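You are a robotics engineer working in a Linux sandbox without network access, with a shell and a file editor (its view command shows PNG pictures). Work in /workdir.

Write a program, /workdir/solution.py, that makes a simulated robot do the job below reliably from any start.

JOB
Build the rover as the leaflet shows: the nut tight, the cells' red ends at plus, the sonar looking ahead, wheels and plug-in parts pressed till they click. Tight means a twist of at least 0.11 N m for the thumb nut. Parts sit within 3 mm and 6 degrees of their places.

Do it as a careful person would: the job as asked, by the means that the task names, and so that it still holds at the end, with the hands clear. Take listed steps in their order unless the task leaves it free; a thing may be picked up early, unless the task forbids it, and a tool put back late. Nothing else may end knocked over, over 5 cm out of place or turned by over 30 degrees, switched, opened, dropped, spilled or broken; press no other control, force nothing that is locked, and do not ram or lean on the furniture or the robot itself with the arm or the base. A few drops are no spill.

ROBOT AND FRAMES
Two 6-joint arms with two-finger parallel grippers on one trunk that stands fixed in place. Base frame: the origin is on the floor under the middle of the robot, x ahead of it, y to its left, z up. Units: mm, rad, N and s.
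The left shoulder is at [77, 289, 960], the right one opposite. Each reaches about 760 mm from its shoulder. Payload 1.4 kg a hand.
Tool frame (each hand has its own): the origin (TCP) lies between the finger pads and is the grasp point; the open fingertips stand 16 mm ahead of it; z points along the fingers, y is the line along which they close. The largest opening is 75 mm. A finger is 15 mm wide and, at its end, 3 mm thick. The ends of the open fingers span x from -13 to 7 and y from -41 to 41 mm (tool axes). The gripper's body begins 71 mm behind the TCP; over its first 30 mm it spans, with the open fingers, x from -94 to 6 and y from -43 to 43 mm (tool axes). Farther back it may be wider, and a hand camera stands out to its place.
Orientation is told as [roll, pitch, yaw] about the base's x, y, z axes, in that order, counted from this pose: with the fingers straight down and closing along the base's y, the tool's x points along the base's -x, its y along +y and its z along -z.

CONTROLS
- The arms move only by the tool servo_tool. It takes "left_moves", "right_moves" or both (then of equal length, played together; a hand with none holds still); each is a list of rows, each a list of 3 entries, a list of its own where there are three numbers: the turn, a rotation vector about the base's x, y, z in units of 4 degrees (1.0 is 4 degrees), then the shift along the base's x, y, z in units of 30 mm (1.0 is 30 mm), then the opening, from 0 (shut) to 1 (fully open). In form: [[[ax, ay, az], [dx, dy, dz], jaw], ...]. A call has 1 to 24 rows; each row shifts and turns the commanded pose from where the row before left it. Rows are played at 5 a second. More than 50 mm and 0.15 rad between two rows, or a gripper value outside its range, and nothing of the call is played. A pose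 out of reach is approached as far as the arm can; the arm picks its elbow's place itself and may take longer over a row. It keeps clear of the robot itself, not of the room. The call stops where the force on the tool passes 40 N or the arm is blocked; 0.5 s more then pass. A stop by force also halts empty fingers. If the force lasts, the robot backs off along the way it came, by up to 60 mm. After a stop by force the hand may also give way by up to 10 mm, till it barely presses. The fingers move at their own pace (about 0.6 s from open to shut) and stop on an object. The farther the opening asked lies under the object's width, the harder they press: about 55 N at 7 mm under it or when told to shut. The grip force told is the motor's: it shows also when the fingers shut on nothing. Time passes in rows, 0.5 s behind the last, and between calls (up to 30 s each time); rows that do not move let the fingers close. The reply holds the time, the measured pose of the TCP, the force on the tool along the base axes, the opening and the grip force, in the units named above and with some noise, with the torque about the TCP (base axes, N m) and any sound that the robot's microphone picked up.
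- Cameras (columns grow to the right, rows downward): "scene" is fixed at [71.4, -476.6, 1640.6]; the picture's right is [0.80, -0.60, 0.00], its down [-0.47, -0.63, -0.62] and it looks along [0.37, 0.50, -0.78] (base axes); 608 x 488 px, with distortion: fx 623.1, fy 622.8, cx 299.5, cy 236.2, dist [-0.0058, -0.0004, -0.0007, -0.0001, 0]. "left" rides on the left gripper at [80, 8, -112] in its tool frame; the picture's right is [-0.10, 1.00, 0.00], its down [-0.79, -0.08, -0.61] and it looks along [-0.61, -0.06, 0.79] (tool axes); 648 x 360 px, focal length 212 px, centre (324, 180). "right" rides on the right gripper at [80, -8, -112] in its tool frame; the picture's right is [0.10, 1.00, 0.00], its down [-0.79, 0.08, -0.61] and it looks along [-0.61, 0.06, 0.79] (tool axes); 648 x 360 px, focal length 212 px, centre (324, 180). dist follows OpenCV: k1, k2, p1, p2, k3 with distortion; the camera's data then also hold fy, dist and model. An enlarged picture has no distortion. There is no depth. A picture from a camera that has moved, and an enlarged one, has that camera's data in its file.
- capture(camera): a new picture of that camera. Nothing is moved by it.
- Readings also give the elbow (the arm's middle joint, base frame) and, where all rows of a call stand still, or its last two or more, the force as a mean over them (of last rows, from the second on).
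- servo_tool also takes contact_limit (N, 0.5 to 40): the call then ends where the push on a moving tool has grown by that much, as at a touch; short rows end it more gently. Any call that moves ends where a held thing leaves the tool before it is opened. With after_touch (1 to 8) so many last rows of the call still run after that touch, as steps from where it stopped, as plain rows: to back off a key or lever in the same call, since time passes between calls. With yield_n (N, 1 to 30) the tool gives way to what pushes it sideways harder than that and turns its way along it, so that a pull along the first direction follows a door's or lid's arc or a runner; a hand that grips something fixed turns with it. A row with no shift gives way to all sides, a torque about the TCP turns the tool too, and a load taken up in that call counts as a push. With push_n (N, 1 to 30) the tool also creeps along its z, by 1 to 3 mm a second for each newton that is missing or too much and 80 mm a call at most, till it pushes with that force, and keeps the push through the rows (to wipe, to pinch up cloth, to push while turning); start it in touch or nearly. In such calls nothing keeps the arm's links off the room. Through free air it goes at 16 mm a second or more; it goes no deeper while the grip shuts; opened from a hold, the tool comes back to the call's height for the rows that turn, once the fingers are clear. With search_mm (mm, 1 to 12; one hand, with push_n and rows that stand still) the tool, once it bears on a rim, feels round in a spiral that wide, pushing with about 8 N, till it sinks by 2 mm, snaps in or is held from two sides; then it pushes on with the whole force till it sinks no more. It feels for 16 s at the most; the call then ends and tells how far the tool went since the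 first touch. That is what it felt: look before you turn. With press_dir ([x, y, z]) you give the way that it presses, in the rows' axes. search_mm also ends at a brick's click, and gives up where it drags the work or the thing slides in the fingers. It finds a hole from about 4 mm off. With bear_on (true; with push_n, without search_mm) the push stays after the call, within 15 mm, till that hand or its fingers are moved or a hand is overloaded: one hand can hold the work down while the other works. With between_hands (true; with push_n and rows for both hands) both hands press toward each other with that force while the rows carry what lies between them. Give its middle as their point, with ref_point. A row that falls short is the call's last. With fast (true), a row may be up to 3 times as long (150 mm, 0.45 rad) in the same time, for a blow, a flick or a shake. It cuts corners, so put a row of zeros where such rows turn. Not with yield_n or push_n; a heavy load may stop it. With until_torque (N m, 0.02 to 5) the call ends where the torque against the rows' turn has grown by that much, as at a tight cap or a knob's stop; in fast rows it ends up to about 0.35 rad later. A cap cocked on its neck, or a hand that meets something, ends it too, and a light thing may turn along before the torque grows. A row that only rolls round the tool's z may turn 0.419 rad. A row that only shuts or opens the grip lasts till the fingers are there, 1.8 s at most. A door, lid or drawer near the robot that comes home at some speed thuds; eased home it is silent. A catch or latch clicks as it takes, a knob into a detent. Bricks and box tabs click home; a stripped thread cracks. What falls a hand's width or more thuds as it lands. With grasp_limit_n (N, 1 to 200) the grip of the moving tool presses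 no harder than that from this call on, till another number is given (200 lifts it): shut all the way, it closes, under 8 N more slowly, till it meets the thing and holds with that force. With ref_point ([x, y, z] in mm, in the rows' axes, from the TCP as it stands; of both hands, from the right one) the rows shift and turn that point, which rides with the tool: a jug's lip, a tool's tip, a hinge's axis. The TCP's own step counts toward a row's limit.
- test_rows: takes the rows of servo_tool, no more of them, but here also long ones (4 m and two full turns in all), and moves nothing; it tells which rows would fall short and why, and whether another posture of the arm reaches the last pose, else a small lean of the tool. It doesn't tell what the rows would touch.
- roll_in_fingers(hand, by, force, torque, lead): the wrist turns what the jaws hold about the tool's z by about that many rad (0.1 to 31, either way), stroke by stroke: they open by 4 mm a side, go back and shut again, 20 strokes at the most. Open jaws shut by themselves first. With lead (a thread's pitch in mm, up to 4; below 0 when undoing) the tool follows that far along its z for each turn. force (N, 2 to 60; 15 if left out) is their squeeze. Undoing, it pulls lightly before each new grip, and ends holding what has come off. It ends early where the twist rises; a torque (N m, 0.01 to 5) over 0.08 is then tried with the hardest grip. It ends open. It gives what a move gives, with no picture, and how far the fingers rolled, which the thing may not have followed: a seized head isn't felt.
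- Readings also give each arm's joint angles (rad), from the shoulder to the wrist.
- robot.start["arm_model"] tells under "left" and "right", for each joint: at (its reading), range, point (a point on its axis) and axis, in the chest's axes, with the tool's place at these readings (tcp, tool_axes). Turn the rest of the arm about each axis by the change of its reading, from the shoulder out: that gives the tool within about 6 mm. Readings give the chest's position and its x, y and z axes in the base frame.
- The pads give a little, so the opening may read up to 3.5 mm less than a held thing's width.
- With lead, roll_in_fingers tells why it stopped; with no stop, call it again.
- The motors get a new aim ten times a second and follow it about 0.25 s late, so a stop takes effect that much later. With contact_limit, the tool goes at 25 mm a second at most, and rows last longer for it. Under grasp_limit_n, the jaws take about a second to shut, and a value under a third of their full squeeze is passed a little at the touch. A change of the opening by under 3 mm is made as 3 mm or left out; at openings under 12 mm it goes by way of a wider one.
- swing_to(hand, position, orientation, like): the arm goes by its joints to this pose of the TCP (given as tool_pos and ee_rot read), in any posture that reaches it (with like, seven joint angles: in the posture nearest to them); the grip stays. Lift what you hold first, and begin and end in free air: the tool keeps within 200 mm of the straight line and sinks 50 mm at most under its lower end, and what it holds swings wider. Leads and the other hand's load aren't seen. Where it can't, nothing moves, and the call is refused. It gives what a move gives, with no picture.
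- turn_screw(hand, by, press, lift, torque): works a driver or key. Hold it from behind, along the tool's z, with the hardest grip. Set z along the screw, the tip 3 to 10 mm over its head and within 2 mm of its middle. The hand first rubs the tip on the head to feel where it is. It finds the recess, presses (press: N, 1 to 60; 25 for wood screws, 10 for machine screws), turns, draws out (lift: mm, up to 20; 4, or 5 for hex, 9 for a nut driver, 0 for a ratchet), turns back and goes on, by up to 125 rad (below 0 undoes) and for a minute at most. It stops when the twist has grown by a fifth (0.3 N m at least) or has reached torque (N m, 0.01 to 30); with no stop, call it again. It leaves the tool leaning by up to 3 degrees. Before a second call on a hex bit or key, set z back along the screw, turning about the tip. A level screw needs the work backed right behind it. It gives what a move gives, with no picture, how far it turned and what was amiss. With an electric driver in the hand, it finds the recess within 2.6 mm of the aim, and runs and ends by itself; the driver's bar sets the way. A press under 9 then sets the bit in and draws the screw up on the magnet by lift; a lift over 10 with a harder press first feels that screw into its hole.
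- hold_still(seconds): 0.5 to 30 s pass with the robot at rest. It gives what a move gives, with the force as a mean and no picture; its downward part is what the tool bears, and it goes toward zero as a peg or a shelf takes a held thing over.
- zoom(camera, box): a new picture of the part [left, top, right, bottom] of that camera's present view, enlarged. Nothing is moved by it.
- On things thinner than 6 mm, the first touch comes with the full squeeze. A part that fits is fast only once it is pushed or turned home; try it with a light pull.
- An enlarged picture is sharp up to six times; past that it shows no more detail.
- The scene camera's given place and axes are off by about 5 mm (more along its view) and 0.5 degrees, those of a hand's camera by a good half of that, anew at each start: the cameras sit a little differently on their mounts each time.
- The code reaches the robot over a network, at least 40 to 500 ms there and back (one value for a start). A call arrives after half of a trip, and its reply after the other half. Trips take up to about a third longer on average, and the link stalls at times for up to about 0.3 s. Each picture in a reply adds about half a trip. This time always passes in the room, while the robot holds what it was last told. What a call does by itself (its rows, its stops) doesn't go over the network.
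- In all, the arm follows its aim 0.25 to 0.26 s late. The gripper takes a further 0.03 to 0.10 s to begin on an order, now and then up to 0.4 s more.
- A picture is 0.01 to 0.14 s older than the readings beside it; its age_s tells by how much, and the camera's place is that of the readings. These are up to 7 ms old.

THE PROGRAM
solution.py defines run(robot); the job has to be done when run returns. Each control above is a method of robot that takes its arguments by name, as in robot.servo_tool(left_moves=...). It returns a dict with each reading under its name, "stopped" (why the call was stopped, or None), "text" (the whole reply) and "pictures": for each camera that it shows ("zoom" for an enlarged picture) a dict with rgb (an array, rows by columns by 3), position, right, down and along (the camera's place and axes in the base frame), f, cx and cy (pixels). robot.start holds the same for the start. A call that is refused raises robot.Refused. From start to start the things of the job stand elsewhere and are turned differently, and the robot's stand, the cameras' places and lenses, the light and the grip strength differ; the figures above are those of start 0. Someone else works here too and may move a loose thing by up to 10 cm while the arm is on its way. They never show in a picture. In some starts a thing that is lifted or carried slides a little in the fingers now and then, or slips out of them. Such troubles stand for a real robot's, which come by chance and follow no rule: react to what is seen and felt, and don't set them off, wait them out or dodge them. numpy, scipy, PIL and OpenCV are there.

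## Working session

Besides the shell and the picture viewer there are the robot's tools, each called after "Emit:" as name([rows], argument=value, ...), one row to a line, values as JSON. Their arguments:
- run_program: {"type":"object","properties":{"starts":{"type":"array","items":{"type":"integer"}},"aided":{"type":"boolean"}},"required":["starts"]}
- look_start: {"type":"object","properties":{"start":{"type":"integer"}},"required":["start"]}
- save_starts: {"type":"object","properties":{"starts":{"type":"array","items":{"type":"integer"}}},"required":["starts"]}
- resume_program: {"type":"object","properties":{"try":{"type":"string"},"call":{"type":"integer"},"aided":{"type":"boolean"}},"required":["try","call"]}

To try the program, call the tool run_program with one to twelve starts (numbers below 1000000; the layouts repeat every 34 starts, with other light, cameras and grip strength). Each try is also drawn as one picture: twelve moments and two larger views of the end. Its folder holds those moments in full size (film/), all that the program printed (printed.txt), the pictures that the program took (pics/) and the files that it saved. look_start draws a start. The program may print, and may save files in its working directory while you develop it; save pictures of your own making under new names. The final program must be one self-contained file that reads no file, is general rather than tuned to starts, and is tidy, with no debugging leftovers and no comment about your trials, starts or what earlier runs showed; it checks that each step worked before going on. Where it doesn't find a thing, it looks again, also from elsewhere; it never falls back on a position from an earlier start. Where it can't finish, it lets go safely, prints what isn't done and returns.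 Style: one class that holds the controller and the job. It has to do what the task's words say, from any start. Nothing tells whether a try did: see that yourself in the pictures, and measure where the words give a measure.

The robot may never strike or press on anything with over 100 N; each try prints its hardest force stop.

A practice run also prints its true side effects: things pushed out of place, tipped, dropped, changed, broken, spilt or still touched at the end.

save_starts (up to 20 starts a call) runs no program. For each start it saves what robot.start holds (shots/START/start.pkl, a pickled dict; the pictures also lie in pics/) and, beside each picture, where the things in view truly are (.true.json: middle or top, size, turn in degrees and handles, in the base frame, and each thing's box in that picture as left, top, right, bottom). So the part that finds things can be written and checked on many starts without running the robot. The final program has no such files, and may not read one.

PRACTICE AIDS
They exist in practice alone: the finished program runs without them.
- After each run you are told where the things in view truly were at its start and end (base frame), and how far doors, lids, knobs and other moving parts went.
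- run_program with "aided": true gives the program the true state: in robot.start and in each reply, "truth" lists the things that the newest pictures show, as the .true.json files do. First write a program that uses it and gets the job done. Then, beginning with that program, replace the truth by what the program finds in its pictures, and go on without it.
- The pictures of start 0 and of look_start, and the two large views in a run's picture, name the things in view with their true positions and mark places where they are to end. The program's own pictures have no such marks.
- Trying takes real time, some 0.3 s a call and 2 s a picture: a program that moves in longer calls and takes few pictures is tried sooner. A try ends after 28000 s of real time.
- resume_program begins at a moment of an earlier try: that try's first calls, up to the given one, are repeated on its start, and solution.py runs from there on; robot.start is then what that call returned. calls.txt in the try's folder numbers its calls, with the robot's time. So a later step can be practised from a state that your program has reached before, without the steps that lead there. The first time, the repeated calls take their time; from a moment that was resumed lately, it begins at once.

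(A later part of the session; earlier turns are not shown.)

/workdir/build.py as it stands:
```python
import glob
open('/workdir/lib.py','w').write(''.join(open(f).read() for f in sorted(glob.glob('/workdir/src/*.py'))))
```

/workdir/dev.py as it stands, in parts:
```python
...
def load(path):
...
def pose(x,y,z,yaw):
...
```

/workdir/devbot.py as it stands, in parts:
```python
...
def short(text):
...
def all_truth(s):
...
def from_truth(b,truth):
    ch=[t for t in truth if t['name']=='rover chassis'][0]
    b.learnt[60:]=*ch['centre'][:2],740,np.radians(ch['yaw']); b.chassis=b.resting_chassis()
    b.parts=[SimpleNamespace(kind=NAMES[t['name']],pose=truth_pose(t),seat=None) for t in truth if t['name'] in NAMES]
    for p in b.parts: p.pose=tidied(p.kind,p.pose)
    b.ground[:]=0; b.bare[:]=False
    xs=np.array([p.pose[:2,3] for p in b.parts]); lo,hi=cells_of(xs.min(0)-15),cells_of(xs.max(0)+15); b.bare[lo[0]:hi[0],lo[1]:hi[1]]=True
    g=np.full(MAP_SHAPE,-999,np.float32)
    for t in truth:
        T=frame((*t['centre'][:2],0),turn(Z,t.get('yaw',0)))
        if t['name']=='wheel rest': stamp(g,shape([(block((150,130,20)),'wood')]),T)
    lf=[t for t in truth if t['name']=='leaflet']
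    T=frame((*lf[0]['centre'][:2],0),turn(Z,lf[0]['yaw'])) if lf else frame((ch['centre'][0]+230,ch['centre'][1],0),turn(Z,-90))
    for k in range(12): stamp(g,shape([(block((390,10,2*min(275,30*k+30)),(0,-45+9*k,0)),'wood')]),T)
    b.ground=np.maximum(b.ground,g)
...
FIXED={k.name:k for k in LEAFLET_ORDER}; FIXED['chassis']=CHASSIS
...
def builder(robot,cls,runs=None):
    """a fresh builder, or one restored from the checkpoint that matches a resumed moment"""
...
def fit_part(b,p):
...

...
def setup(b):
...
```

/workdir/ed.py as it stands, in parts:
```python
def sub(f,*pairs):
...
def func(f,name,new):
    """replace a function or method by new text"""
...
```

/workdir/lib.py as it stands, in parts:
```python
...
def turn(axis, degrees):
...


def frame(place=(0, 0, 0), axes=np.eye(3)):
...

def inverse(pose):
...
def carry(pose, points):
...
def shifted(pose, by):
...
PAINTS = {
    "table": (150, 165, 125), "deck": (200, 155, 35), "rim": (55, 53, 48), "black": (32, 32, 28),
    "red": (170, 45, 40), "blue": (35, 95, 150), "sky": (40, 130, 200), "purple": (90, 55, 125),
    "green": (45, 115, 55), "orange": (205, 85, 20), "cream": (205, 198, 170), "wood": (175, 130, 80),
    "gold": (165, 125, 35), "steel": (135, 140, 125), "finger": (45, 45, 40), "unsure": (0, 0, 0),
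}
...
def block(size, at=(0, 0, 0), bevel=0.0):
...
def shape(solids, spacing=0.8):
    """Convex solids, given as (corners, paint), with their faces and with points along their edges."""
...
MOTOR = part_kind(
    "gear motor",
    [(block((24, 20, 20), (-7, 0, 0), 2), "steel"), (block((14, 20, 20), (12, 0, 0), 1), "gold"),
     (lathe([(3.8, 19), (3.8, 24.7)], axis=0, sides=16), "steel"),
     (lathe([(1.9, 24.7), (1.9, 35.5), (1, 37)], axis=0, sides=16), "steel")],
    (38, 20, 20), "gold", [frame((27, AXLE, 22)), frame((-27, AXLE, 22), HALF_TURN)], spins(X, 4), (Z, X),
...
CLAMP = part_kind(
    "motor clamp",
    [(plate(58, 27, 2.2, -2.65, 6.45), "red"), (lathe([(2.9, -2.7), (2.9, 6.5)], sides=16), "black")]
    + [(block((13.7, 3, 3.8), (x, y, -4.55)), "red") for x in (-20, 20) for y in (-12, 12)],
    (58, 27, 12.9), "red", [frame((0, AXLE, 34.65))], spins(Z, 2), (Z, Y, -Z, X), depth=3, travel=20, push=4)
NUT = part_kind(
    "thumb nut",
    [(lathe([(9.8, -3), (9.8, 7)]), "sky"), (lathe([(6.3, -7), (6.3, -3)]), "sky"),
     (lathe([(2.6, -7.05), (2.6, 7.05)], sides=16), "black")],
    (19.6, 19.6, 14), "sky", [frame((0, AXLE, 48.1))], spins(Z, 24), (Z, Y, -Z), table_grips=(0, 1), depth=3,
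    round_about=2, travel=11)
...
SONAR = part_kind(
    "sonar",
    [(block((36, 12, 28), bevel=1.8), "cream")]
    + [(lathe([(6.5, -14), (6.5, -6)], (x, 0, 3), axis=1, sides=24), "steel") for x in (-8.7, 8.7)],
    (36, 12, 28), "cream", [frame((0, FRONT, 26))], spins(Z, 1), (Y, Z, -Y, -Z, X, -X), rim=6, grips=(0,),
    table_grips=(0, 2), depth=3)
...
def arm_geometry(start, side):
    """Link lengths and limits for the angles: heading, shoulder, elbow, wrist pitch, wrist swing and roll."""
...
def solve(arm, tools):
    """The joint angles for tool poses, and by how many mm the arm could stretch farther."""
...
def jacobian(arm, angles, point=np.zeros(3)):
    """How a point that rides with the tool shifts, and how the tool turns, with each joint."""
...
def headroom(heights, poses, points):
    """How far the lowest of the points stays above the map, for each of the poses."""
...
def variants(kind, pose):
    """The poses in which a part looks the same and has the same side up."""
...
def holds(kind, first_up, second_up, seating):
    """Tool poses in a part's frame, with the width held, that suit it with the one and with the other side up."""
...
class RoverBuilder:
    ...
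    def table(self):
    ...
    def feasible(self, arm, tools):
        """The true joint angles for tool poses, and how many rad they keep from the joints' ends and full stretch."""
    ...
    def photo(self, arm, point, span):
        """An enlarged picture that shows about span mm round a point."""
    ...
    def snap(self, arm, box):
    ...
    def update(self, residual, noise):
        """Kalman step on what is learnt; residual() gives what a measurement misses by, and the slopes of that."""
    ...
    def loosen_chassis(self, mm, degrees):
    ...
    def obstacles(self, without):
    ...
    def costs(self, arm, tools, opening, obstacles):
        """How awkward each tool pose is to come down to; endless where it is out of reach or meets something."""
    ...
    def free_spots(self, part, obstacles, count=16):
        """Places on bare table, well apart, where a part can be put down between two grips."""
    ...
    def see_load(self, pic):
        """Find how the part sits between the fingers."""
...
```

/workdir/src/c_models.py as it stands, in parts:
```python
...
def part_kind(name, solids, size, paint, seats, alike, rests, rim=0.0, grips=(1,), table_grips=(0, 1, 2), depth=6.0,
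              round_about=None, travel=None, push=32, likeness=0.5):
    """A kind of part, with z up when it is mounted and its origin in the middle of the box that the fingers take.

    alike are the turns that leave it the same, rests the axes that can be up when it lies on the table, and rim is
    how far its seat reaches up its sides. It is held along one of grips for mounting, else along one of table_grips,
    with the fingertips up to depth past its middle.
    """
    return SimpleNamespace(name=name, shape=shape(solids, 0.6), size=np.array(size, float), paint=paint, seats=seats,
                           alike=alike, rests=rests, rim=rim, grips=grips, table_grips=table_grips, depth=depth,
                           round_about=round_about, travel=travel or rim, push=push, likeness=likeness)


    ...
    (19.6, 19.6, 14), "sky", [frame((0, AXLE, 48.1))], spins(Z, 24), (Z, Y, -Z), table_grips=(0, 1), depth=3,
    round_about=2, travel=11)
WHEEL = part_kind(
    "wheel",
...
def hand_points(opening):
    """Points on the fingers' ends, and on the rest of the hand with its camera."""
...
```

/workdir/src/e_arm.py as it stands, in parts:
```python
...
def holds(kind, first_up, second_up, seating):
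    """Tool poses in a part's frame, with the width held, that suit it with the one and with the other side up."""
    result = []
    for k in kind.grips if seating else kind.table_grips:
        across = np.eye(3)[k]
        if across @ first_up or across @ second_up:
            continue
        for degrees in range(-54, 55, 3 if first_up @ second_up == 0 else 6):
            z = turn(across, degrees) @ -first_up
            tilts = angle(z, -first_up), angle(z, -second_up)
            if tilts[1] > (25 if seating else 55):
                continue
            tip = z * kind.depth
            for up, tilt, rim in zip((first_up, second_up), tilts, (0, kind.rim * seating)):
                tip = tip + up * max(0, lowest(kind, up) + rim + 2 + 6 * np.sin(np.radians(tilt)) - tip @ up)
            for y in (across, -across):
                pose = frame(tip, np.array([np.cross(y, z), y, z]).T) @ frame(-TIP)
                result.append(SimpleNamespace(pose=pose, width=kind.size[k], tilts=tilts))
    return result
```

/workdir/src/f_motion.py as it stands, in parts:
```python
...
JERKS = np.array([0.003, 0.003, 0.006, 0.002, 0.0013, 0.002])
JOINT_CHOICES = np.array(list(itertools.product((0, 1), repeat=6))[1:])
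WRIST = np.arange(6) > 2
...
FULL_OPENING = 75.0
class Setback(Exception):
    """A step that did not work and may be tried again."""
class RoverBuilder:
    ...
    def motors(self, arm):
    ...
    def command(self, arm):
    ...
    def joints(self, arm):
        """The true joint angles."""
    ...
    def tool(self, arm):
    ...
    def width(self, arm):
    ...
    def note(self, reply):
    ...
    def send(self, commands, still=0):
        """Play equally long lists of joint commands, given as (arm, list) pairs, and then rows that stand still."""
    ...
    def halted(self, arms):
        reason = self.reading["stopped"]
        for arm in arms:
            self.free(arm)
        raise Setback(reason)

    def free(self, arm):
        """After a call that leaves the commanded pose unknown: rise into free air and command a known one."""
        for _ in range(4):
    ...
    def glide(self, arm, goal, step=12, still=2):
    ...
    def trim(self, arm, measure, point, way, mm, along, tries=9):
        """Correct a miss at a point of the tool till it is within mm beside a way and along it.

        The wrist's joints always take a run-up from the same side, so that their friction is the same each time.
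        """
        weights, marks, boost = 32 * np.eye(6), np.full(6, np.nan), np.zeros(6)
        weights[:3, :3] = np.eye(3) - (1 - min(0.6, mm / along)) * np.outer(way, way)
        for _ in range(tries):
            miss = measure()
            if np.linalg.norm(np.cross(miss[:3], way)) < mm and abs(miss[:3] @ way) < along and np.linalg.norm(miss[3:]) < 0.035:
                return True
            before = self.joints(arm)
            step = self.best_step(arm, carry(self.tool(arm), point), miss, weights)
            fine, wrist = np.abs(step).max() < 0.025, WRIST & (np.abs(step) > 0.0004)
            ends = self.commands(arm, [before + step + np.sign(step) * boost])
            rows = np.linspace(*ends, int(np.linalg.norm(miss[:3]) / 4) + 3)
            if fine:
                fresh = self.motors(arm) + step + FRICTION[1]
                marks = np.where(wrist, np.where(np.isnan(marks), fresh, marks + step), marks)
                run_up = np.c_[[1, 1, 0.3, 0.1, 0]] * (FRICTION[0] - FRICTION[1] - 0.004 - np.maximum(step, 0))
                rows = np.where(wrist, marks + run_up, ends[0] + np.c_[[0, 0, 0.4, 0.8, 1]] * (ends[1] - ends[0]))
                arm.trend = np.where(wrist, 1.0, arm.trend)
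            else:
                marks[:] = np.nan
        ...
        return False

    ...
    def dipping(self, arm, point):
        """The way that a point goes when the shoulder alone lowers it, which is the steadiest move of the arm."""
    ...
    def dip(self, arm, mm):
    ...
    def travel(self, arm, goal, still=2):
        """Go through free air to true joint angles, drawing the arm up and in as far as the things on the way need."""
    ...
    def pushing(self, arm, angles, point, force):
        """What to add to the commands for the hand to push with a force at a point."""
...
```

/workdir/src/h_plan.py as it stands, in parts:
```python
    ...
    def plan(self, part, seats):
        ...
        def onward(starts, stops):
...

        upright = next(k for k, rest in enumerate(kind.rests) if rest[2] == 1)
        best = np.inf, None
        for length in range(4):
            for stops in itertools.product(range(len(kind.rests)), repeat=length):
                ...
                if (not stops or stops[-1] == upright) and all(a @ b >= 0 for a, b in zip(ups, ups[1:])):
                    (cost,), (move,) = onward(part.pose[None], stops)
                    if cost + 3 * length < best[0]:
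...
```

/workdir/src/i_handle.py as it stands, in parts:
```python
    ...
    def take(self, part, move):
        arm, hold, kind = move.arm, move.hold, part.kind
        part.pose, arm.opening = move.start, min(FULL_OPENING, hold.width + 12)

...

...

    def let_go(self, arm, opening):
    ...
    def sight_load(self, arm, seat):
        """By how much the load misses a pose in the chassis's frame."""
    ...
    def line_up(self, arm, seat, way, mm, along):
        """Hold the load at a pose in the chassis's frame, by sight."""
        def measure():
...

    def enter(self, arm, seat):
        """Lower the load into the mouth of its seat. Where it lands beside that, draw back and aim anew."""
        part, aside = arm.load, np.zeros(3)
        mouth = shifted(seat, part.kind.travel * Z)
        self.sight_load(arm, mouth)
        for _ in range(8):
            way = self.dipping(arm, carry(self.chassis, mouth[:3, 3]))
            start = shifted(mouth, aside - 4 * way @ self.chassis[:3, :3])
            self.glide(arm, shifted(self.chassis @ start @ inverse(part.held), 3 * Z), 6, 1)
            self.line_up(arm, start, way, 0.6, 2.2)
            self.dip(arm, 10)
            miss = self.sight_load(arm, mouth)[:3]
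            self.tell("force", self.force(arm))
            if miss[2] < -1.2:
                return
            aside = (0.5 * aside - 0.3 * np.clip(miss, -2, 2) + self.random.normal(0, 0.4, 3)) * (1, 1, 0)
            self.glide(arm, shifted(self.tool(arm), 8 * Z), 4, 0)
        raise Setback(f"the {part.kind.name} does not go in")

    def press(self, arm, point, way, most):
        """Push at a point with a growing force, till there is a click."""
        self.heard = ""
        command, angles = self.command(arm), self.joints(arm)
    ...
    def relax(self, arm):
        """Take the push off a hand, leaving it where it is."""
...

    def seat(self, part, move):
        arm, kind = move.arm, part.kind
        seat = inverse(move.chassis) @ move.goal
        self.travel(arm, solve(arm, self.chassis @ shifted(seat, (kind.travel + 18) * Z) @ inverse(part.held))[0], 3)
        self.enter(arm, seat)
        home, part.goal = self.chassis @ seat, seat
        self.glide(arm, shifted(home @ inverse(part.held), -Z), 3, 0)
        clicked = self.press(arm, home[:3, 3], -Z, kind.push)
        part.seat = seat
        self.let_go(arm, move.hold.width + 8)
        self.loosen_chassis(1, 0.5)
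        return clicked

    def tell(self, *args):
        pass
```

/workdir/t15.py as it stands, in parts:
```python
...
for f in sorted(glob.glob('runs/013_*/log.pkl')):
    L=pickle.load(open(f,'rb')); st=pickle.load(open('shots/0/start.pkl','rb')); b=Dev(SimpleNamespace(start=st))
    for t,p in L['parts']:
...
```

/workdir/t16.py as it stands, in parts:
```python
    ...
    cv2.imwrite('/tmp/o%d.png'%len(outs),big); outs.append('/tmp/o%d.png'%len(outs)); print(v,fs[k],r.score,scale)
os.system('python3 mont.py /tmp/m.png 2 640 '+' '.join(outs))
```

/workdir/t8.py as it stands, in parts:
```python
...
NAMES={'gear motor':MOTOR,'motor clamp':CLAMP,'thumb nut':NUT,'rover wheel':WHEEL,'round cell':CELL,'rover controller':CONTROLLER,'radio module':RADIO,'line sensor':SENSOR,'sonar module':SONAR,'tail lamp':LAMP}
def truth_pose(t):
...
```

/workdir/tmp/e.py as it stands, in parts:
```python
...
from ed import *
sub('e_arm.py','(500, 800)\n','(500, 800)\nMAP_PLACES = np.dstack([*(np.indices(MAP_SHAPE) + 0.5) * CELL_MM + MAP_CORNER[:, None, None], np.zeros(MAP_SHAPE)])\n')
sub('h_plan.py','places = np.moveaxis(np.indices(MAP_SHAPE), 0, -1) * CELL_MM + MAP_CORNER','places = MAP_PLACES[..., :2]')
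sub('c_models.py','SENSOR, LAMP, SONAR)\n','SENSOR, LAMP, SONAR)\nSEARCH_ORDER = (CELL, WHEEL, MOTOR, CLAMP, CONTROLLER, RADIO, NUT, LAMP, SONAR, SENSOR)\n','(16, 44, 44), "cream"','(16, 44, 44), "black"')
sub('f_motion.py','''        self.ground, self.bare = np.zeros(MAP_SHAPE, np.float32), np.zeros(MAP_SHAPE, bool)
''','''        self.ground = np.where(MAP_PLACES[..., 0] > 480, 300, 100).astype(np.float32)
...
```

Emit:
resume_program(try="025_start26", call=66)

```text
start 26: the program ran to its end; ended at 183 s after 49 calls; force stops 2, the hardest at 42 N; side effects: none; picture: runs/027_start26/film.png
truly, at the start (base frame, mm): rover chassis middle [458.0, -83.0, 766.0], turned 109.0 degrees; gear motor middle [311.0, 108.0, 750.0], turned -126.0 degrees; gear motor middle [323.0, -219.0, 750.0], turned -95.0 degrees; motor clamp middle [474.0, 382.0, 746.0], turned -2.0 degrees; rover wheel middle [472.0, 180.0, 768.0], turned -168.0 degrees; round cell middle [440.0, 132.0, 755.0], turned -78.0 degrees; line sensor middle [276.0, -63.0, 747.0], turned 108.0 degrees; rover wheel middle [489.0, 102.0, 768.0], turned -168.0 degrees; round cell middle [401.0, 123.0, 755.0], turned -78.0 degrees; line sensor middle [407.0, -288.0, 747.0], turned 57.0 degrees; thumb nut middle [569.0, 45.0, 747.0], turned -1.0 degrees; rover controller middle [288.0, -288.0, 748.0], turned -89.0 degrees; radio module middle [314.0, -347.0, 748.0], turned 126.0 degrees; sonar module middle [547.0, -428.0, 750.0], turned 53.0 degrees; tail lamp middle [284.0, -127.0, 748.0], turned -123.0 degrees; small propeller middle [305.0, 545.0, 746.0], turned -86.0 degrees
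truly, at the end (base frame, mm): rover chassis middle [458.0, -83.0, 766.0], turned 109.0 degrees; gear motor middle [311.0, 108.0, 750.0], turned -126.0 degrees; gear motor middle [323.0, -219.0, 750.0], turned -95.0 degrees; motor clamp middle [474.0, 382.0, 746.0], turned -2.0 degrees; rover wheel middle [472.0, 180.0, 768.0], turned -168.0 degrees; round cell middle [440.0, 132.0, 755.0], turned -78.0 degrees; line sensor middle [276.0, -63.0, 747.0], turned 108.0 degrees; rover wheel middle [489.0, 102.0, 768.0], turned -168.0 degrees; round cell middle [401.0, 123.0, 755.0], turned -78.0 degrees; line sensor middle [407.0, -288.0, 747.0], turned 57.0 degrees; thumb nut middle [569.0, 45.0, 747.0], turned -1.0 degrees; rover controller middle [288.0, -288.0, 748.0], turned -89.0 degrees; radio module middle [314.0, -347.0, 748.0], turned 126.0 degrees; sonar module middle [547.0, -428.0, 750.0], turned 53.0 degrees; tail lamp middle [284.0, -127.0, 748.0], turned -123.0 degrees; small propeller middle [305.0, 545.0, 746.0], turned -86.0 degrees
from /workdir/runs/025_start26/ck_66_97.6.pkl 98.3
   12 [-0.35 -0.64 15.37] [ 0.    0.07  0.03 -0.07  0.03  0.01] (np.float64(32.26069479474211), np.float64(2.5395173849515613)) [-0.01  0.43 -1.49]
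   24 [-0.49 -1.56 25.73] [ 0.01  0.11  0.05 -0.11  0.06  0.01] (np.float64(53.200729435063195), np.float64(4.311021550734348)) [-0.59 -0.01 -3.55]
   36 [-1.16 -1.02 34.83] [ 0.01  0.15  0.06 -0.15  0.08  0.01] (np.float64(68.5645657509285), np.float64(5.55981885079217)) [-5.    1.86 -9.12]
stopped in row 4 (right hand): the force on the tool passed its limit 
last 39 [-0.86 -0.85 37.38] [ 0.01  0.16  0.07 -0.16  0.08  0.01] (np.float64(73.74453128039912), np.float64(6.001657102989086)) [-4.55  1.63 -9.21]
   12 [-12.77   1.61  26.52] [ 0.02  0.1   0.02  0.11 -0.1  -0.01] (np.float64(79.37403482965009), np.float64(14.018122936733647)) [-1.91 -1.84 -3.24]
   24 [-10.69   0.29  33.2 ] [ 0.02  0.14  0.05  0.27 -0.15 -0.01] (np.float64(144.815432421864), np.float64(27.45788059417635)) [ -9.38  -0.93 -12.19]
stopped in row 3 (right hand): the force on the tool passed its limit 
last 30 [-9.25  0.32 37.8 ] [ 0.02  0.17  0.07  0.35 -0.17 -0.01] (np.float64(180.37566077538764), np.float64(34.75472205270974)) [-11.81  -2.88 -14.43]
   12 [-2.01  1.17 13.67] [-0.    0.06  0.   -0.21 -0.07 -0.04] (np.float64(60.308408245250966), np.float64(10.817082003435427)) [ 0.99 -2.09 -3.44]
   24 [-1.65  0.62 23.76] [-0.    0.1   0.01 -0.41 -0.15 -0.07] (np.float64(108.39756575751484), np.float64(21.354856050896593)) [ 1.2  -3.63 -6.77]
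stopped in row 3 (right hand): the arm was blocked (hand on something 
last 30 [-0.76  0.53 29.56] [-0.    0.12  0.01 -0.5  -0.19 -0.09] (np.float64(131.17864538336846), np.float64(26.260493594670006)) [ 1.83 -4.18 -7.95]
```

```bash
cd /workdir
cat > t17.py <<'E'
from devbot import *
S=0.24
tiles=[]
for s in range(34):
    T=all_truth(s); im=np.full((int(600*S),int(1100*S),3),255,np.uint8)
    P=lambda p:np.c_[(550-np.atleast_2d(p)[:,1])*S,(780-np.atleast_2d(p)[:,0])*S]
    def poly(pts,c): cv2.fillConvexPoly(im,cv2.convexHull((P(pts)*16).astype(np.int32)),c,cv2.LINE_AA,4)
    for y in (300,-300):
        cv2.circle(im,tuple(P((60,y))[0].astype(int)),int(450*S),(200,200,200),1)
    for t in sorted(T,key=lambda t:t['name']!='wheel rest'):
        F=frame((*t['centre'][:2],0),turn(Z,t.get('yaw',0)))
        if t['name']=='rover chassis': poly(carry(F,block((100,245,1))),(30,190,230)); poly(carry(F,block((130,16,1),(0,69.5,0))),(0,0,0))
        elif t['name']=='wheel rest': poly(carry(F,block((150,130,1))),(130,170,200))
        elif t['name']=='leaflet': poly(carry(F,block((390,100,1))),(220,220,220))
        elif t['name'] in NAMES:
            k=NAMES[t['name']]; poly(carry(truth_pose(t),k.shape.corners),tuple(int(v) for v in PAINTS[k.paint][::-1]) if k is not SONAR else (255,0,255))
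        else: poly(carry(F,block((30,30,1))),(150,150,150))
    cv2.putText(im,str(s),(2,12),0,0.45,(0,0,255),1); cv2.rectangle(im,(0,0),im.shape[1::-1],(0,0,0),1); tiles.append(im)
tiles+=[tiles[0]*0]
cv2.imwrite('/tmp/m.png',np.vstack([np.hstack(tiles[k:k+5]) for k in range(0,35,5)]))
import pickle
st=pickle.load(open('shots/0/start.pkl','rb')); a=arm_geometry(st,'left'); print(a.root,a.lead,a.lengths,a.wrist,np.degrees(a.limits).round())
E
python3 t17.py
```

```text
[ 60.  300.1 960. ] 19.96922632452245 [264.05 252.18  73.99] [ -44.01    0.   -166.35] [[-173.  148.]
 [ -88.  118.]
 [ -12.  161.]
 [ -74.  102.]
 [ -88.   88.]
 [-118.  118.]]
```

View /tmp/m.png

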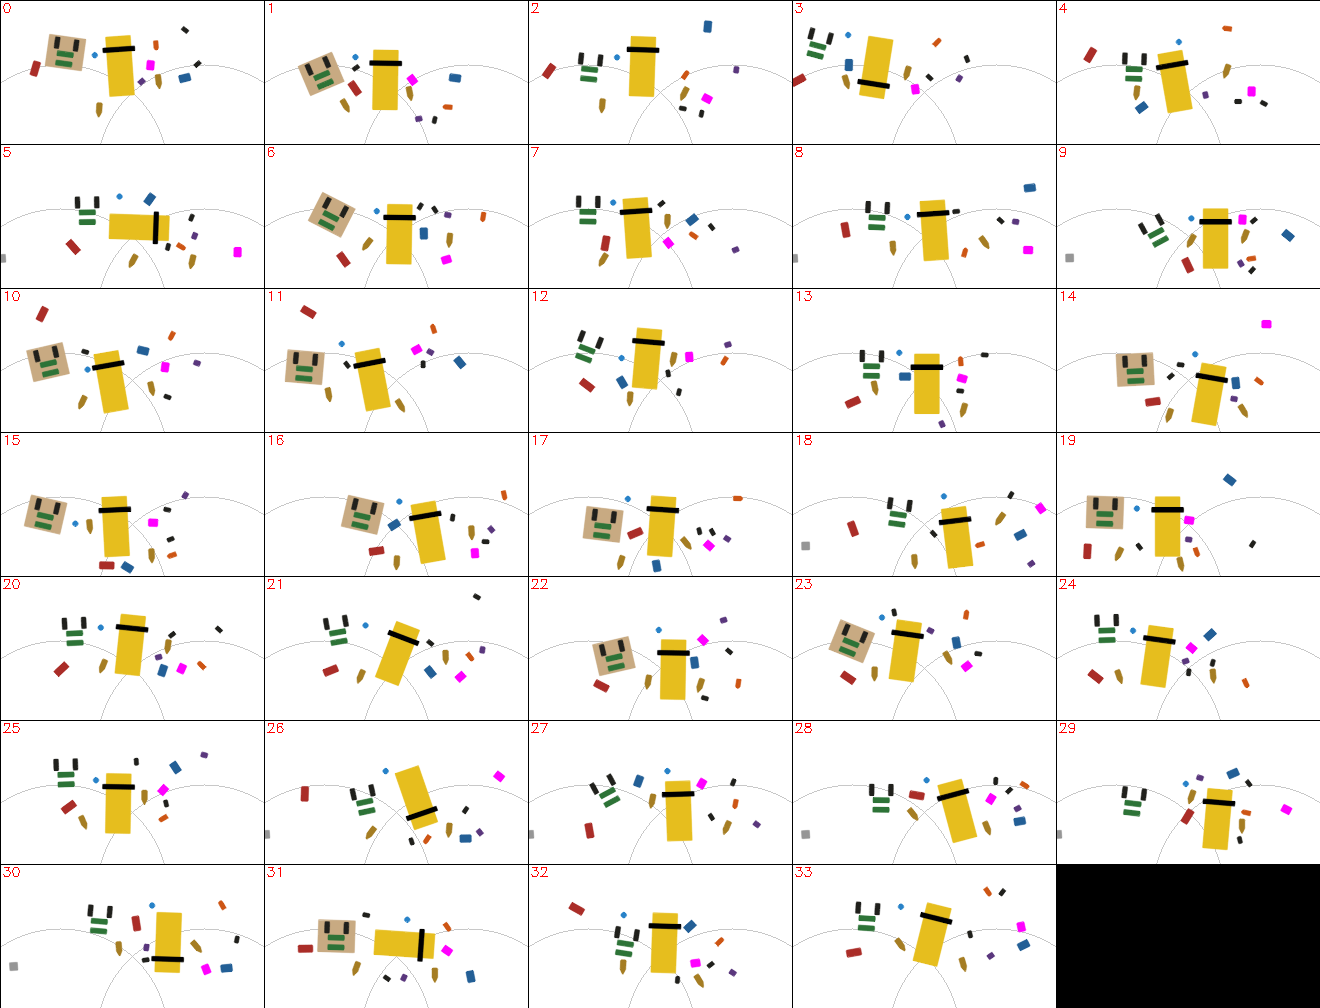

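```bash
cd /workdir
python3 - <<'E'
from ed import *
sub('f_motion.py','''        for arm in arms:
            self.free(arm)
''','''        for arm in arms:
            if arm.load and arm.load.seat is not None:
                arm.opening, arm.load = min(FULL_OPENING, self.width(arm) + 9), None
                self.note(self.robot.servo_tool(**{arm.side + "_moves": [[[0, 0, 0], [0, 0, 0], arm.opening / FULL_OPENING]] * 3}))
            self.free(arm)
''',
'''        for _ in range(tries):
            miss = measure()
            if np.linalg.norm(np.cross(miss[:3], way)) < mm and abs(miss[:3] @ way) < along and np.linalg.norm(miss[3:]) < 0.035:
''','''        for leeway in np.linspace(1, 2, tries):
            miss = measure() / leeway
            if np.linalg.norm(np.cross(miss[:3], way)) < mm and abs(miss[:3] @ way) < along and np.linalg.norm(miss[3:]) < 0.035:
''','''            before = self.joints(arm)
            step = self.best_step''','''            before, miss = self.joints(arm), miss * leeway
            step = self.best_step''',
'''JOINT_CHOICES =''','''TORQUES = np.array([14e3, 14e3, 14e3, 4.6e3, 4.6e3, 4.6e3])
JOINT_CHOICES =''')
func('i_handle.py','enter','''
    def enter(self, arm, seat):
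        """Lower the load into the mouth of its seat. Where it lands beside that, draw back and aim anew."""
        part, aside = arm.load, np.zeros(3)
        mouth = shifted(seat, part.kind.travel * Z)
        self.sight_load(arm, mouth)
        for _ in range(8):
            way = self.dipping(arm, carry(self.chassis, mouth[:3, 3]))
            start = shifted(mouth, aside - 4 * way @ self.chassis[:3, :3])
            self.glide(arm, shifted(self.chassis @ start @ inverse(part.held), 3 * Z), 6, 1)
            self.line_up(arm, start, way, 0.6, 2.2)
            self.dip(arm, 9)
            self.push(arm, carry(self.chassis, mouth[:3, 3]), -Z, [2, 4])
            miss = self.sight_load(arm, mouth)[:3]
            self.tell("force", self.force(arm))
            if miss[2] < -2.3:
                return
            aside = (0.5 * aside - 0.3 * np.clip(miss, -2, 2) + self.random.normal(0, 0.4, 3)) * (1, 1, 0)
            self.relax(arm)
            self.glide(arm, shifted(self.tool(arm), 8 * Z), 4, 0)
        raise Setback(f"the {part.kind.name} does not go in")
''')
func('i_handle.py','press','''
    def push(self, arm, point, way, forces):
        """Add to the push at a point, row by row."""
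        self.send([(arm, self.command(arm) + np.outer(forces, self.pushing(arm, self.joints(arm), point, way)))], 1)

    def strength(self, arm, angles, point, way):
        """The hardest push that the arm gives at a point."""
        return min(36, (TORQUES / (np.abs(way @ jacobian(arm, angles, point)[:3]) + 1)).min())

    def press(self, arm, point, way):
        """Push at a point with a growing force, till there is a snap."""
        self.heard, angles, command = "", self.joints(arm), self.motors(arm)
        most, per_newton = self.strength(arm, angles, point, way), self.pushing(arm, angles, point, way)
        for force in np.linspace(10, most, 9):
            self.send([(arm, np.linspace(self.command(arm), command + force * per_newton, 3)[1:])], 1)
            self.tell("press", force, None, self.force(arm), self.heard.split("clock")[-1])
            if "snap" in self.heard:
                break
        self.relax(arm)
        return "snap" in self.heard
''')
func('i_handle.py','seat','''
    def seat(self, part, move):
        arm, kind = move.arm, part.kind
        seat = inverse(move.chassis) @ move.goal
        self.travel(arm, solve(arm, self.chassis @ shifted(seat, (kind.travel + 18) * Z) @ inverse(part.held))[0], 3)
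        self.enter(arm, seat)
        home, part.seat = self.chassis @ seat, seat
        if kind is NUT:
            return
        self.glide(arm, shifted(home @ inverse(part.held), -2 * Z), 3, 1)
        self.push(arm, home[:3, 3], -Z, [2, 4])
        self.sight_load(arm, seat)
        clicked = kind.push > 10 and self.press(arm, home[:3, 3], -Z)
        self.relax(arm)
        self.let_go(arm, move.hold.width + 8)
        self.loosen_chassis(1, 0.5)
        return clicked
''')
E
python3 build.py; cat > solution.py <<'E'
import sys; sys.path.insert(0,'/workdir')
from devbot import *
@guarded
def run(robot):
    b,fresh=builder(robot,Dev)
    if fresh: setup(b)
    for k in (MOTOR,CLAMP,NUT):
        for p in [p for p in b.parts if p.kind is k and p.seat is None]: print(fit_part(b,p))
E
```

```text
(no output)
```

Emit:
resume_program(try="025_start26", call=66)

```text
start 26: the program ran to its end; ended at 239 s after 84 calls; force stops 0; side effects: none; picture: runs/028_start26/film.png
truly, at the start (base frame, mm): rover chassis middle [458.0, -83.0, 766.0], turned 109.0 degrees; gear motor middle [311.0, 108.0, 750.0], turned -126.0 degrees; gear motor middle [323.0, -219.0, 750.0], turned -95.0 degrees; motor clamp middle [474.0, 382.0, 746.0], turned -2.0 degrees; rover wheel middle [472.0, 180.0, 768.0], turned -168.0 degrees; round cell middle [440.0, 132.0, 755.0], turned -78.0 degrees; line sensor middle [276.0, -63.0, 747.0], turned 108.0 degrees; rover wheel middle [489.0, 102.0, 768.0], turned -168.0 degrees; round cell middle [401.0, 123.0, 755.0], turned -78.0 degrees; line sensor middle [407.0, -288.0, 747.0], turned 57.0 degrees; thumb nut middle [569.0, 45.0, 747.0], turned -1.0 degrees; rover controller middle [288.0, -288.0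, 748.0], turned -89.0 degrees; radio module middle [314.0, -347.0, 748.0], turned 126.0 degrees; sonar module middle [547.0, -428.0, 750.0], turned 53.0 degrees; tail lamp middle [284.0, -127.0, 748.0], turned -123.0 degrees; small propeller middle [305.0, 545.0, 746.0], turned -86.0 degrees
truly, at the end (base frame, mm): rover chassis middle [456.0, -81.0, 766.0], turned 107.0 degrees; gear motor middle [400.0, -136.0, 762.0], turned 108.0 degrees; gear motor middle [379.0, -68.0, 762.0], turned 106.0 degrees; motor clamp middle [389.0, -101.0, 774.0], turned -73.0 degrees; rover wheel middle [472.0, 180.0, 768.0], turned -168.0 degrees; round cell middle [440.0, 132.0, 755.0], turned -78.0 degrees; line sensor middle [276.0, -63.0, 747.0], turned 108.0 degrees; rover wheel middle [489.0, 102.0, 768.0], turned -168.0 degrees; round cell middle [401.0, 123.0, 755.0], turned -78.0 degrees; line sensor middle [407.0, -288.0, 747.0], turned 57.0 degrees; thumb nut middle [569.0, 45.0, 747.0], turned -1.0 degrees; rover controller middle [288.0, -288.0, 748.0], turned -89.0 degrees; radio module middle [314.0, -347.0, 748.0], turned 126.0 degrees; sonar module middle [547.0, -428.0, 750.0], turned 53.0 degrees; tail lamp middle [284.0, -127.0, 748.0], turned -123.0 degrees; wheel rest middle [446.0, 133.0, 747.0], turned -78.0 degrees
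from /workdir/runs/025_start26/ck_66_97.6.pkl 98.3
PLAN gear motor ('right', True, array([6., 6.]), np.float64(20.0))
 104.8 part gear motor 0.52 700 [ 1.7  0.4  1.   0.2 -0.1  0.1]
 113.4 part gear motor 0.56 700 [ 0.  -0.1  0.   0.  -0.1 -0.1]
 116.1 grip 20.0 19.1 [ 0.1  0.  -0.4  0.   0.2  0. ]
 125.9 miss [ 0.6  0.8 16.4 -0.  -0.7  0.2]
 128.4 miss [-0.   0.9  2.3  0.5 -0.1 -0.1]
 131.2 miss [ 0.9  1.1 -0.5  0.7 -0.  -0. ]
 134.1 miss [0.4 0.  0.5 0.6 0.3 0.1]
 138.2 miss [-0.4  0.1 -4.6  1.9  0.9  0. ]
 138.2 force [-1.8 -1.7  5.5]
 141.8 miss [-0.1  0.4  0.5  0.1  0.1 -0.1]
CK 94 gear motor
False
PLAN gear motor ('right', True, array([0., 0.]), np.float64(20.0))
 151.1 part gear motor 0.42 700 [-0.4  0.6  0.9  0.1 -0.1 -0.3]
 157.7 part gear motor 0.63 700 [ 0.1 -0.1  0.5  0.1  0.1  0. ]
 160.3 grip 20.0 19.1 [-1.3  0.   0.4  0.  -0.7 -0. ]
 167.7 miss [ 0.9  1.4 14.2 -0.2  0.5  0.3]
 170.1 miss [ 2.1  2.4  1.7  0.2 -0.1  0.4]
 172.9 miss [-0.5 -0.9 -0.2 -0.2  0.8 -0. ]
 175.8 miss [-0.8 -0.8 -0.2 -0.2  0.9 -0.1]
 178.6 miss [ 0.1 -0.7 -0.1 -0.2  0.5 -0.1]
 182.8 miss [ 0.2  0.2 -5.1  0.8  0.  -0. ]
 182.8 force [-1.5  0.7  4.1]
 186.3 miss [ 0.2  0.4  0.4 -0.4 -0.1  0.1]
CK 121 gear motor
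False
PLAN motor clamp ('left', True, array([12., 12.]), np.float64(27.0))
 198.9 part motor clamp 0.93 398 [-0.1 -0.3  0.  -0.2  0.1  0. ]
 204.8 part motor clamp 0.88 405 [ 0.7 -0.4  0.5  0.  -0.   0. ]
 209.2 grip 27.0 26.1 [-0.6  0.   1.7 -0.   0.1 -0. ]
 215.9 miss [-3.8  8.3 17.5  0.4  0.2 -0.4]
 218.2 miss [-0.5 -1.2  5.   0.3  0.5  0.4]
 220.7 miss [ 1.4 -0.7 -1.9  0.4 -0.3  0.1]
 223.2 miss [ 1.4  0.8 -6.2  1.  -0.3  0.1]
 225.6 miss [ 0.5  0.1 -3.   0.8 -0.  -0.2]
 229.5 miss [  0.4   0.6 -17.1   1.4  -1.6   0.9]
 229.5 force [ 0.5 -0.5  0.8]
 232.9 miss [ 0.5 -0.1 -0.4 -0.1  0.3  0.1]
CK 150 motor clamp
False
PLAN thumb nut None
 "solution.py", line 8, in run
    for p in [p for p in b.parts if p.kind is k and p.seat is None]: print(fit_part(b,p))
                                                                           ~~~~~~~~^^^^^ "/workdir/devbot.py", line 90, in fit_part
    b.take(p,m)
    ~~~~~~^^^^^ "/workdir/lib.py", line 1374, in take
    arm, hold, kind = move.arm, move.hold, part.kind
                      ^^^^^^^^
AttributeError: 'NoneType' object has no attribute 'arm'
```

```bash
cd /workdir && cat >> devbot.py <<'E'
def load_ck(f,cls=None):
    class U(pickle.Unpickler):
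        def persistent_load(s,n): return FIXED[n]
    cls=cls or Dev; b=cls.__new__(cls); vars(b).update(U(open(glob.glob(f)[0],'rb')).load()); return b
E
cat > t18.py <<'E'
from devbot import *
b=load_ck('runs/028_start26/ck_150*'); p=[p for p in b.parts if p.kind is NUT][0]; print(p.pose)
ob=b.obstacles(p)
for arm in b.arms:
  for h in holds(NUT,Z,Z,False)[:38:2]:
    tools=variants(NUT,p.pose)@h.pose; a,room=b.feasible(arm,tools); e,r=hand_points(h.width+8)
    g=room>0.1
    if g.any():
        he=headroom(ob.close,tools[g],e); hr=headroom(ob.near,tools[g],r)
        print(arm.side,np.round(h.tilts),g.sum(),he.max().round(1),hr.max().round(1),np.isfinite(b.costs(arm,tools,h.width+8,ob)).sum())
print(len(b.free_spots(p,ob)))
print([ (np.round(h.tilts),np.isfinite(b.costs(b.arms[1],variants(NUT,b.chassis@NUT.seats[0])@h.pose,26,ob)).sum()) for h in holds(NUT,Z,Z,True)][::2])
E
OMP_NUM_THREADS=1 python3 t18.py
```

```text
[[  1.    -0.01   0.   570.29]
 [  0.01   1.     0.    48.92]
 [ -0.    -0.     1.   746.61]
 [  0.     0.     0.     1.  ]]
left [54. 54.] 9 -0.3 -3.5 0
left [48. 48.] 9 -0.3 12.8 0
left [42. 42.] 9 -0.3 24.7 0
left [36. 36.] 9 -0.3 26.9 0
left [30. 30.] 8 -0.3 28.8 0
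left [24. 24.] 6 -0.3 30.4 0
left [18. 18.] 1 -0.1 19.4 0
left [24. 24.] 1 -0.4 7.9 0
left [30. 30.] 1 -0.4 2.1 0
left [36. 36.] 1 -0.4 -0.4 0
left [42. 42.] 1 -0.5 -9.9 0
left [48. 48.] 1 -0.5 -19.6 0
left [54. 54.] 1 -1.0 -29.4 0
right [54. 54.] 8 -0.3 -3.5 0
right [48. 48.] 8 -0.3 12.8 0
right [42. 42.] 7 -0.3 24.7 0
right [36. 36.] 6 -0.3 26.9 0
right [30. 30.] 3 -0.3 28.8 0
16
[(array([24., 24.]), np.int64(15)), (array([18., 18.]), np.int64(15)), (array([12., 12.]), np.int64(15)), (array([6., 6.]), np.int64(15)), (array([0., 0.]), np.int64(15)), (array([6., 6.]), np.int64(17)), (array([12., 12.]), np.int64(17)), (array([18., 18.]), np.int64(17)), (array([24., 24.]), np.int64(14))]
```

View /workdir/runs/028_start26/film.png

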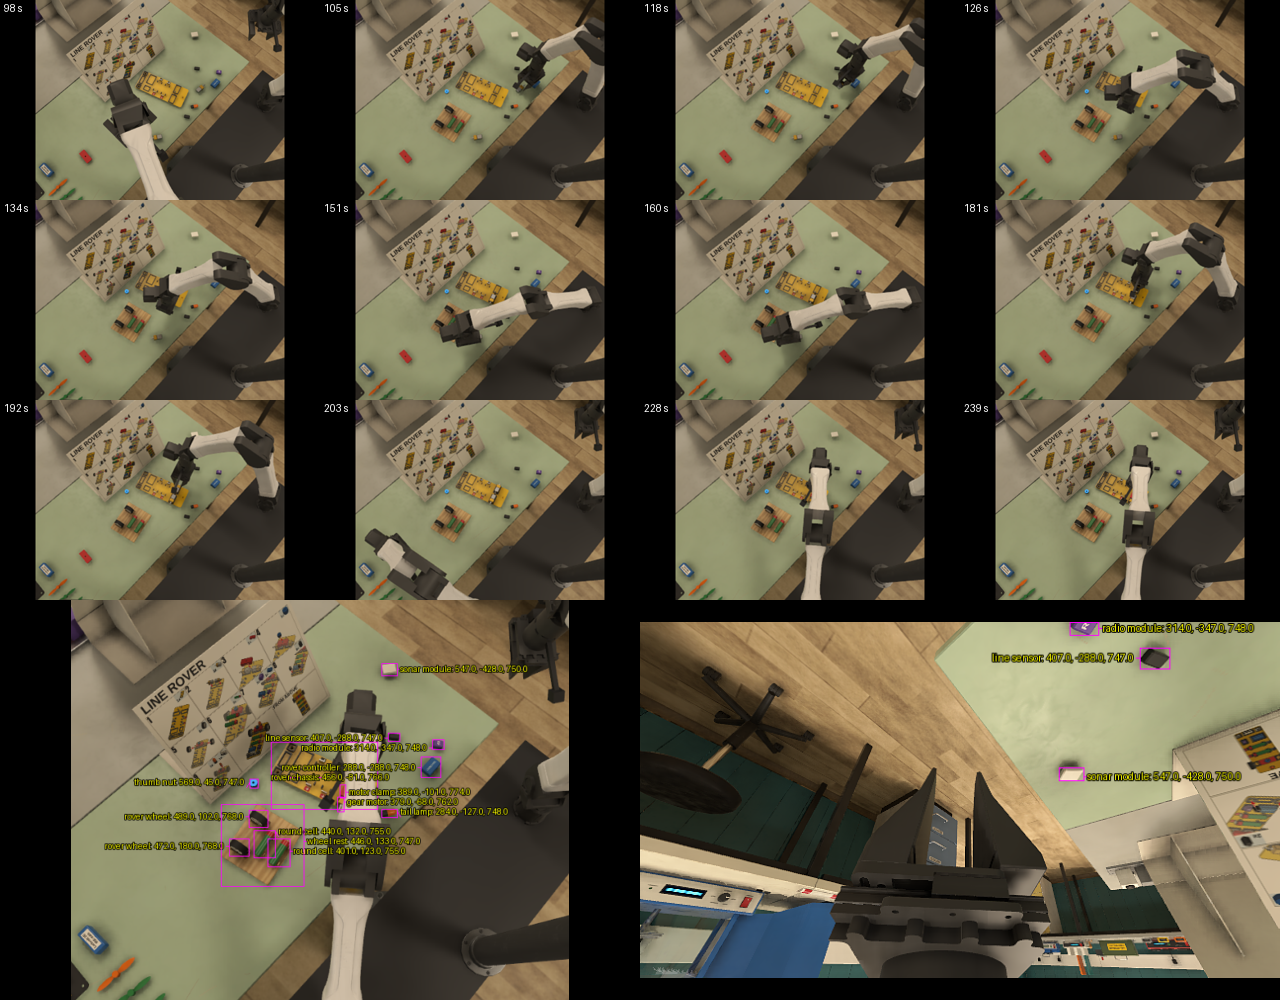

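```bash
cd /workdir && python3 - <<'E'
from ed import *
sub('h_plan.py','''        best = np.inf, None
        for length''','''        sunk = self.table() - carry(part.pose, kind.shape.corners)[:, 2].min()
        best, start = (np.inf, None), shifted(part.pose, max(0, sunk) * Z)
        for length''','onward(part.pose[None], stops)','onward(start[None], stops)')
sub('i_handle.py','''        part.pose, arm.opening = move.start, min(FULL_OPENING, hold.width + 12)''','''        part.pose, arm.opening = frame(part.pose[:3, 3], move.start[:3, :3]), min(FULL_OPENING, hold.width + 12)''')
sub('e_arm.py','''            if tilts[1] > (25 if seating else 55):''','''            if tilts[1] > (kind.lean if seating else 55):''')
sub('c_models.py','likeness=0.5):','likeness=0.5, lean=25):','likeness=likeness)','likeness=likeness, lean=lean)','round_about=2, travel=11)\nWHEEL','round_about=2, travel=11, lean=1)\nWHEEL')
E
python3 build.py
```

```text
(no output)
```

Emit:
resume_program(try="028_start26", call=150)

```text
start 26: the program ran to its end; ended at 332 s after 59 calls; force stops 0; side effects: liner nut is still touched; picture: runs/029_start26/film.png
truly, at the start (base frame, mm): rover chassis middle [458.0, -83.0, 766.0], turned 109.0 degrees; gear motor middle [311.0, 108.0, 750.0], turned -126.0 degrees; gear motor middle [323.0, -219.0, 750.0], turned -95.0 degrees; motor clamp middle [474.0, 382.0, 746.0], turned -2.0 degrees; rover wheel middle [472.0, 180.0, 768.0], turned -168.0 degrees; round cell middle [440.0, 132.0, 755.0], turned -78.0 degrees; line sensor middle [276.0, -63.0, 747.0], turned 108.0 degrees; rover wheel middle [489.0, 102.0, 768.0], turned -168.0 degrees; round cell middle [401.0, 123.0, 755.0], turned -78.0 degrees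; line sensor middle [407.0, -288.0, 747.0], turned 57.0 degrees; thumb nut middle [569.0, 45.0, 747.0], turned -1.0 degrees; rover controller middle [288.0, -288.0, 748.0], turned -89.0 degrees; radio module middle [314.0, -347.0, 748.0], turned 126.0 degrees; sonar module middle [547.0, -428.0, 750.0], turned 53.0 degrees; tail lamp middle [284.0, -127.0, 748.0], turned -123.0 degrees; small propeller middle [305.0, 545.0, 746.0], turned -86.0 degrees
truly, at the end (base frame, mm): rover chassis middle [455.0, -81.0, 766.0], turned 107.0 degrees; gear motor middle [399.0, -136.0, 762.0], turned 112.0 degrees; gear motor middle [378.0, -68.0, 762.0], turned 90.0 degrees; motor clamp middle [388.0, -101.0, 774.0], turned -73.0 degrees; rover wheel middle [472.0, 180.0, 768.0], turned -168.0 degrees; round cell middle [440.0, 132.0, 755.0], turned -78.0 degrees; line sensor middle [276.0, -63.0, 747.0], turned 108.0 degrees; rover wheel middle [489.0, 102.0, 768.0], turned -168.0 degrees; round cell middle [401.0, 123.0, 755.0], turned -78.0 degrees; line sensor middle [407.0, -288.0, 747.0], turned 57.0 degrees; thumb nut middle [388.0, -102.0, 793.0], turned -44.0 degrees; rover controller middle [288.0, -288.0, 748.0], turned -89.0 degrees; radio module middle [314.0, -347.0, 748.0], turned 126.0 degrees; sonar module middle [547.0, -428.0, 750.0], turned 53.0 degrees; tail lamp middle [284.0, -127.0, 748.0], turned -123.0 degrees; small propeller middle [305.0, 545.0, 746.0], turned -86.0 degrees
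from /workdir/runs/028_start26/ck_150_238.7.pkl 238.7
PLAN thumb nut ('left', False, array([30., 30.]), np.float64(19.6))
 242.9 part thumb nut 0.93 198 [-4.7 -4.6  1.3  0.2 -0.1  0.2]
 250.8 part thumb nut 0.84 204 [ 1.3  1.5  1.3  0.  -0.4 -0.1]
 255.1 grip 19.6 18.7 [-0.6  0.  -0.7 -0.  -0.4  0. ]
 269.6 part thumb nut 0.92 202 [ 1.4 -1.1 -0.  -0.  -0.1  0.9]
PLAN thumb nut ('right', True, array([0., 0.]), np.float64(19.6))
 279.6 part thumb nut 0.89 178 [ 0.1  0.  -1.4  0.2  0.  -0.7]
 285.5 part thumb nut 0.84 179 [-1.9  1.2  1.1 -0.  -0.1 -0.4]
 290.0 grip 19.6 18.3 [-0.1  0.  -0.5  0.  -0.2  0. ]
 294.8 miss [-3.5  2.2 13.   0.5  0.4 -0.5]
 296.9 miss [ 2.   2.5  2.7  0.4 -0.2  0.2]
 299.4 miss [0.4 1.8 0.2 0.3 0.2 0.2]
 301.8 miss [-0.6  0.3 -0.1  0.2  0.7  0.3]
 305.7 miss [-0.5  1.4 -2.2  1.2  0.7  0.5]
 305.7 force [-1.  -1.3  6.3]
 310.9 miss [ 1.   2.   1.  -0.   0.2  0.5]
 313.3 miss [ 0.3  1.3 -0.1 -0.4  0.1  0.2]
 315.8 miss [-0.5  0.3 -0.3 -0.5  0.7  0.1]
 319.6 miss [-0.9  0.8 -2.3  0.4  0.8  0. ]
 319.6 force [-1.3 -1.8  5.9]
 324.8 miss [ 0.9  0.   0.3 -0.1 -0.   0.1]
 327.3 miss [ 0.6 -0.2  0.3 -0.3 -0.2  0.3]
 331.1 miss [ 0.2 -1.2 -8.5  0.4  0.1  0.4]
 331.1 force [-1.  -1.5  2.2]
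CK 209 thumb nut
None
```

```bash
cd /workdir && cat > solution.py <<'E'
import sys; sys.path.insert(0,'/workdir')
from devbot import *
@guarded
def run(robot):
    b,fresh=builder(robot,Dev); b.quiet=()
    arm=b.arms[1]; p=arm.load
    print(b.sight_load(arm,p.seat))
    b.see_load(b.photo(arm,carry(b.tool(arm),p.held[:3,3]),50)); print(p.held)
    b.relax(arm)
    for k in range(1):
        r=robot.roll_in_fingers(hand='right',by=25,force=15,torque=0.16,lead=1.0); print(short(r['text']),r['right_tool_pos'],r['right_moment'],r['clock']); print([k for k in r if 'left' not in k and 'right' not in k])
    b.reading=r
    pic=b.photo(arm,carry(b.tool(arm),p.held[:3,3]),70)
E
```

```text
(no output)
```

Emit:
resume_program(try="029_start26", call=209)

```text
start 26: the program ran to its end; ended at 413 s after 5 calls; force stops 0; side effects: none; picture: runs/030_start26/film.png
truly, at the start (base frame, mm): rover chassis middle [458.0, -83.0, 766.0], turned 109.0 degrees; gear motor middle [311.0, 108.0, 750.0], turned -126.0 degrees; gear motor middle [323.0, -219.0, 750.0], turned -95.0 degrees; motor clamp middle [474.0, 382.0, 746.0], turned -2.0 degrees; rover wheel middle [472.0, 180.0, 768.0], turned -168.0 degrees; round cell middle [440.0, 132.0, 755.0], turned -78.0 degrees; line sensor middle [276.0, -63.0, 747.0], turned 108.0 degrees; rover wheel middle [489.0, 102.0, 768.0], turned -168.0 degrees; round cell middle [401.0, 123.0, 755.0], turned -78.0 degrees; line sensor middle [407.0, -288.0, 747.0], turned 57.0 degrees; thumb nut middle [569.0, 45.0, 747.0], turned -1.0 degrees; rover controller middle [288.0, -288.0, 748.0], turned -89.0 degrees; radio module middle [314.0, -347.0, 748.0], turned 126.0 degrees; sonar module middle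 [547.0, -428.0, 750.0], turned 53.0 degrees; tail lamp middle [284.0, -127.0, 748.0], turned -123.0 degrees; small propeller middle [305.0, 545.0, 746.0], turned -86.0 degrees
truly, at the end (base frame, mm): rover chassis middle [346.0, -53.0, 766.0], turned -113.0 degrees; gear motor middle [424.0, -48.0, 762.0], turned -111.0 degrees; gear motor middle [396.0, -114.0, 762.0], turned -115.0 degrees; motor clamp middle [410.0, -80.0, 774.0], turned 67.0 degrees; rover wheel middle [472.0, 180.0, 768.0], turned -168.0 degrees; round cell middle [440.0, 132.0, 755.0], turned -78.0 degrees; line sensor middle [299.0, 29.0, 747.0], turned -11.0 degrees; rover wheel middle [489.0, 102.0, 768.0], turned -168.0 degrees; round cell middle [401.0, 123.0, 755.0], turned -78.0 degrees; line sensor middle [365.0, -309.0, 747.0], turned -161.0 degrees; thumb nut middle [409.0, -80.0, 792.0], turned -17.0 degrees; rover controller middle [281.0, -291.0, 748.0], turned -73.0 degrees; radio module middle [314.0, -347.0, 748.0], turned 126.0 degrees; sonar module middle [547.0, -428.0, 750.0], turned 53.0 degrees; tail lamp middle [176.0, -153.0, 54.0], turned -30.0 degrees; wheel rest middle [446.0, 133.0, 747.0], turned -78.0 degrees
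from /workdir/runs/029_start26/ck_209_331.1.pkl 331.4
 331.4 load thumb nut 0.73 178 [-1.   0.2  1.2  0.1 -0.5  0.1]
 331.4 miss [ 0.2 -1.2  2.5  0.4  0.2  0.4]
[ 0.24 -1.19  2.46  0.01  0.    0.01]
 331.4 load thumb nut 0.63 179 [-0.4  0.1  0.1 -1.  -0.8  0.1]
[[ 1.    0.    0.02 -1.  ]
 [ 0.   -1.   -0.02  0.14]
 [ 0.02  0.02 -1.   12.24]
 [ 0.    0.    0.    1.  ]]
heard: thud fingers rolled: 12.147 strokes: 9 [400.7, -80.7, 801.1] [-0.02, -0.01, 0.0] 412.6
['stopped', 'text', 'clock', 'chest position', 'chest axes', 'heard', 'fingers rolled', 'strokes', 'pictures']
```

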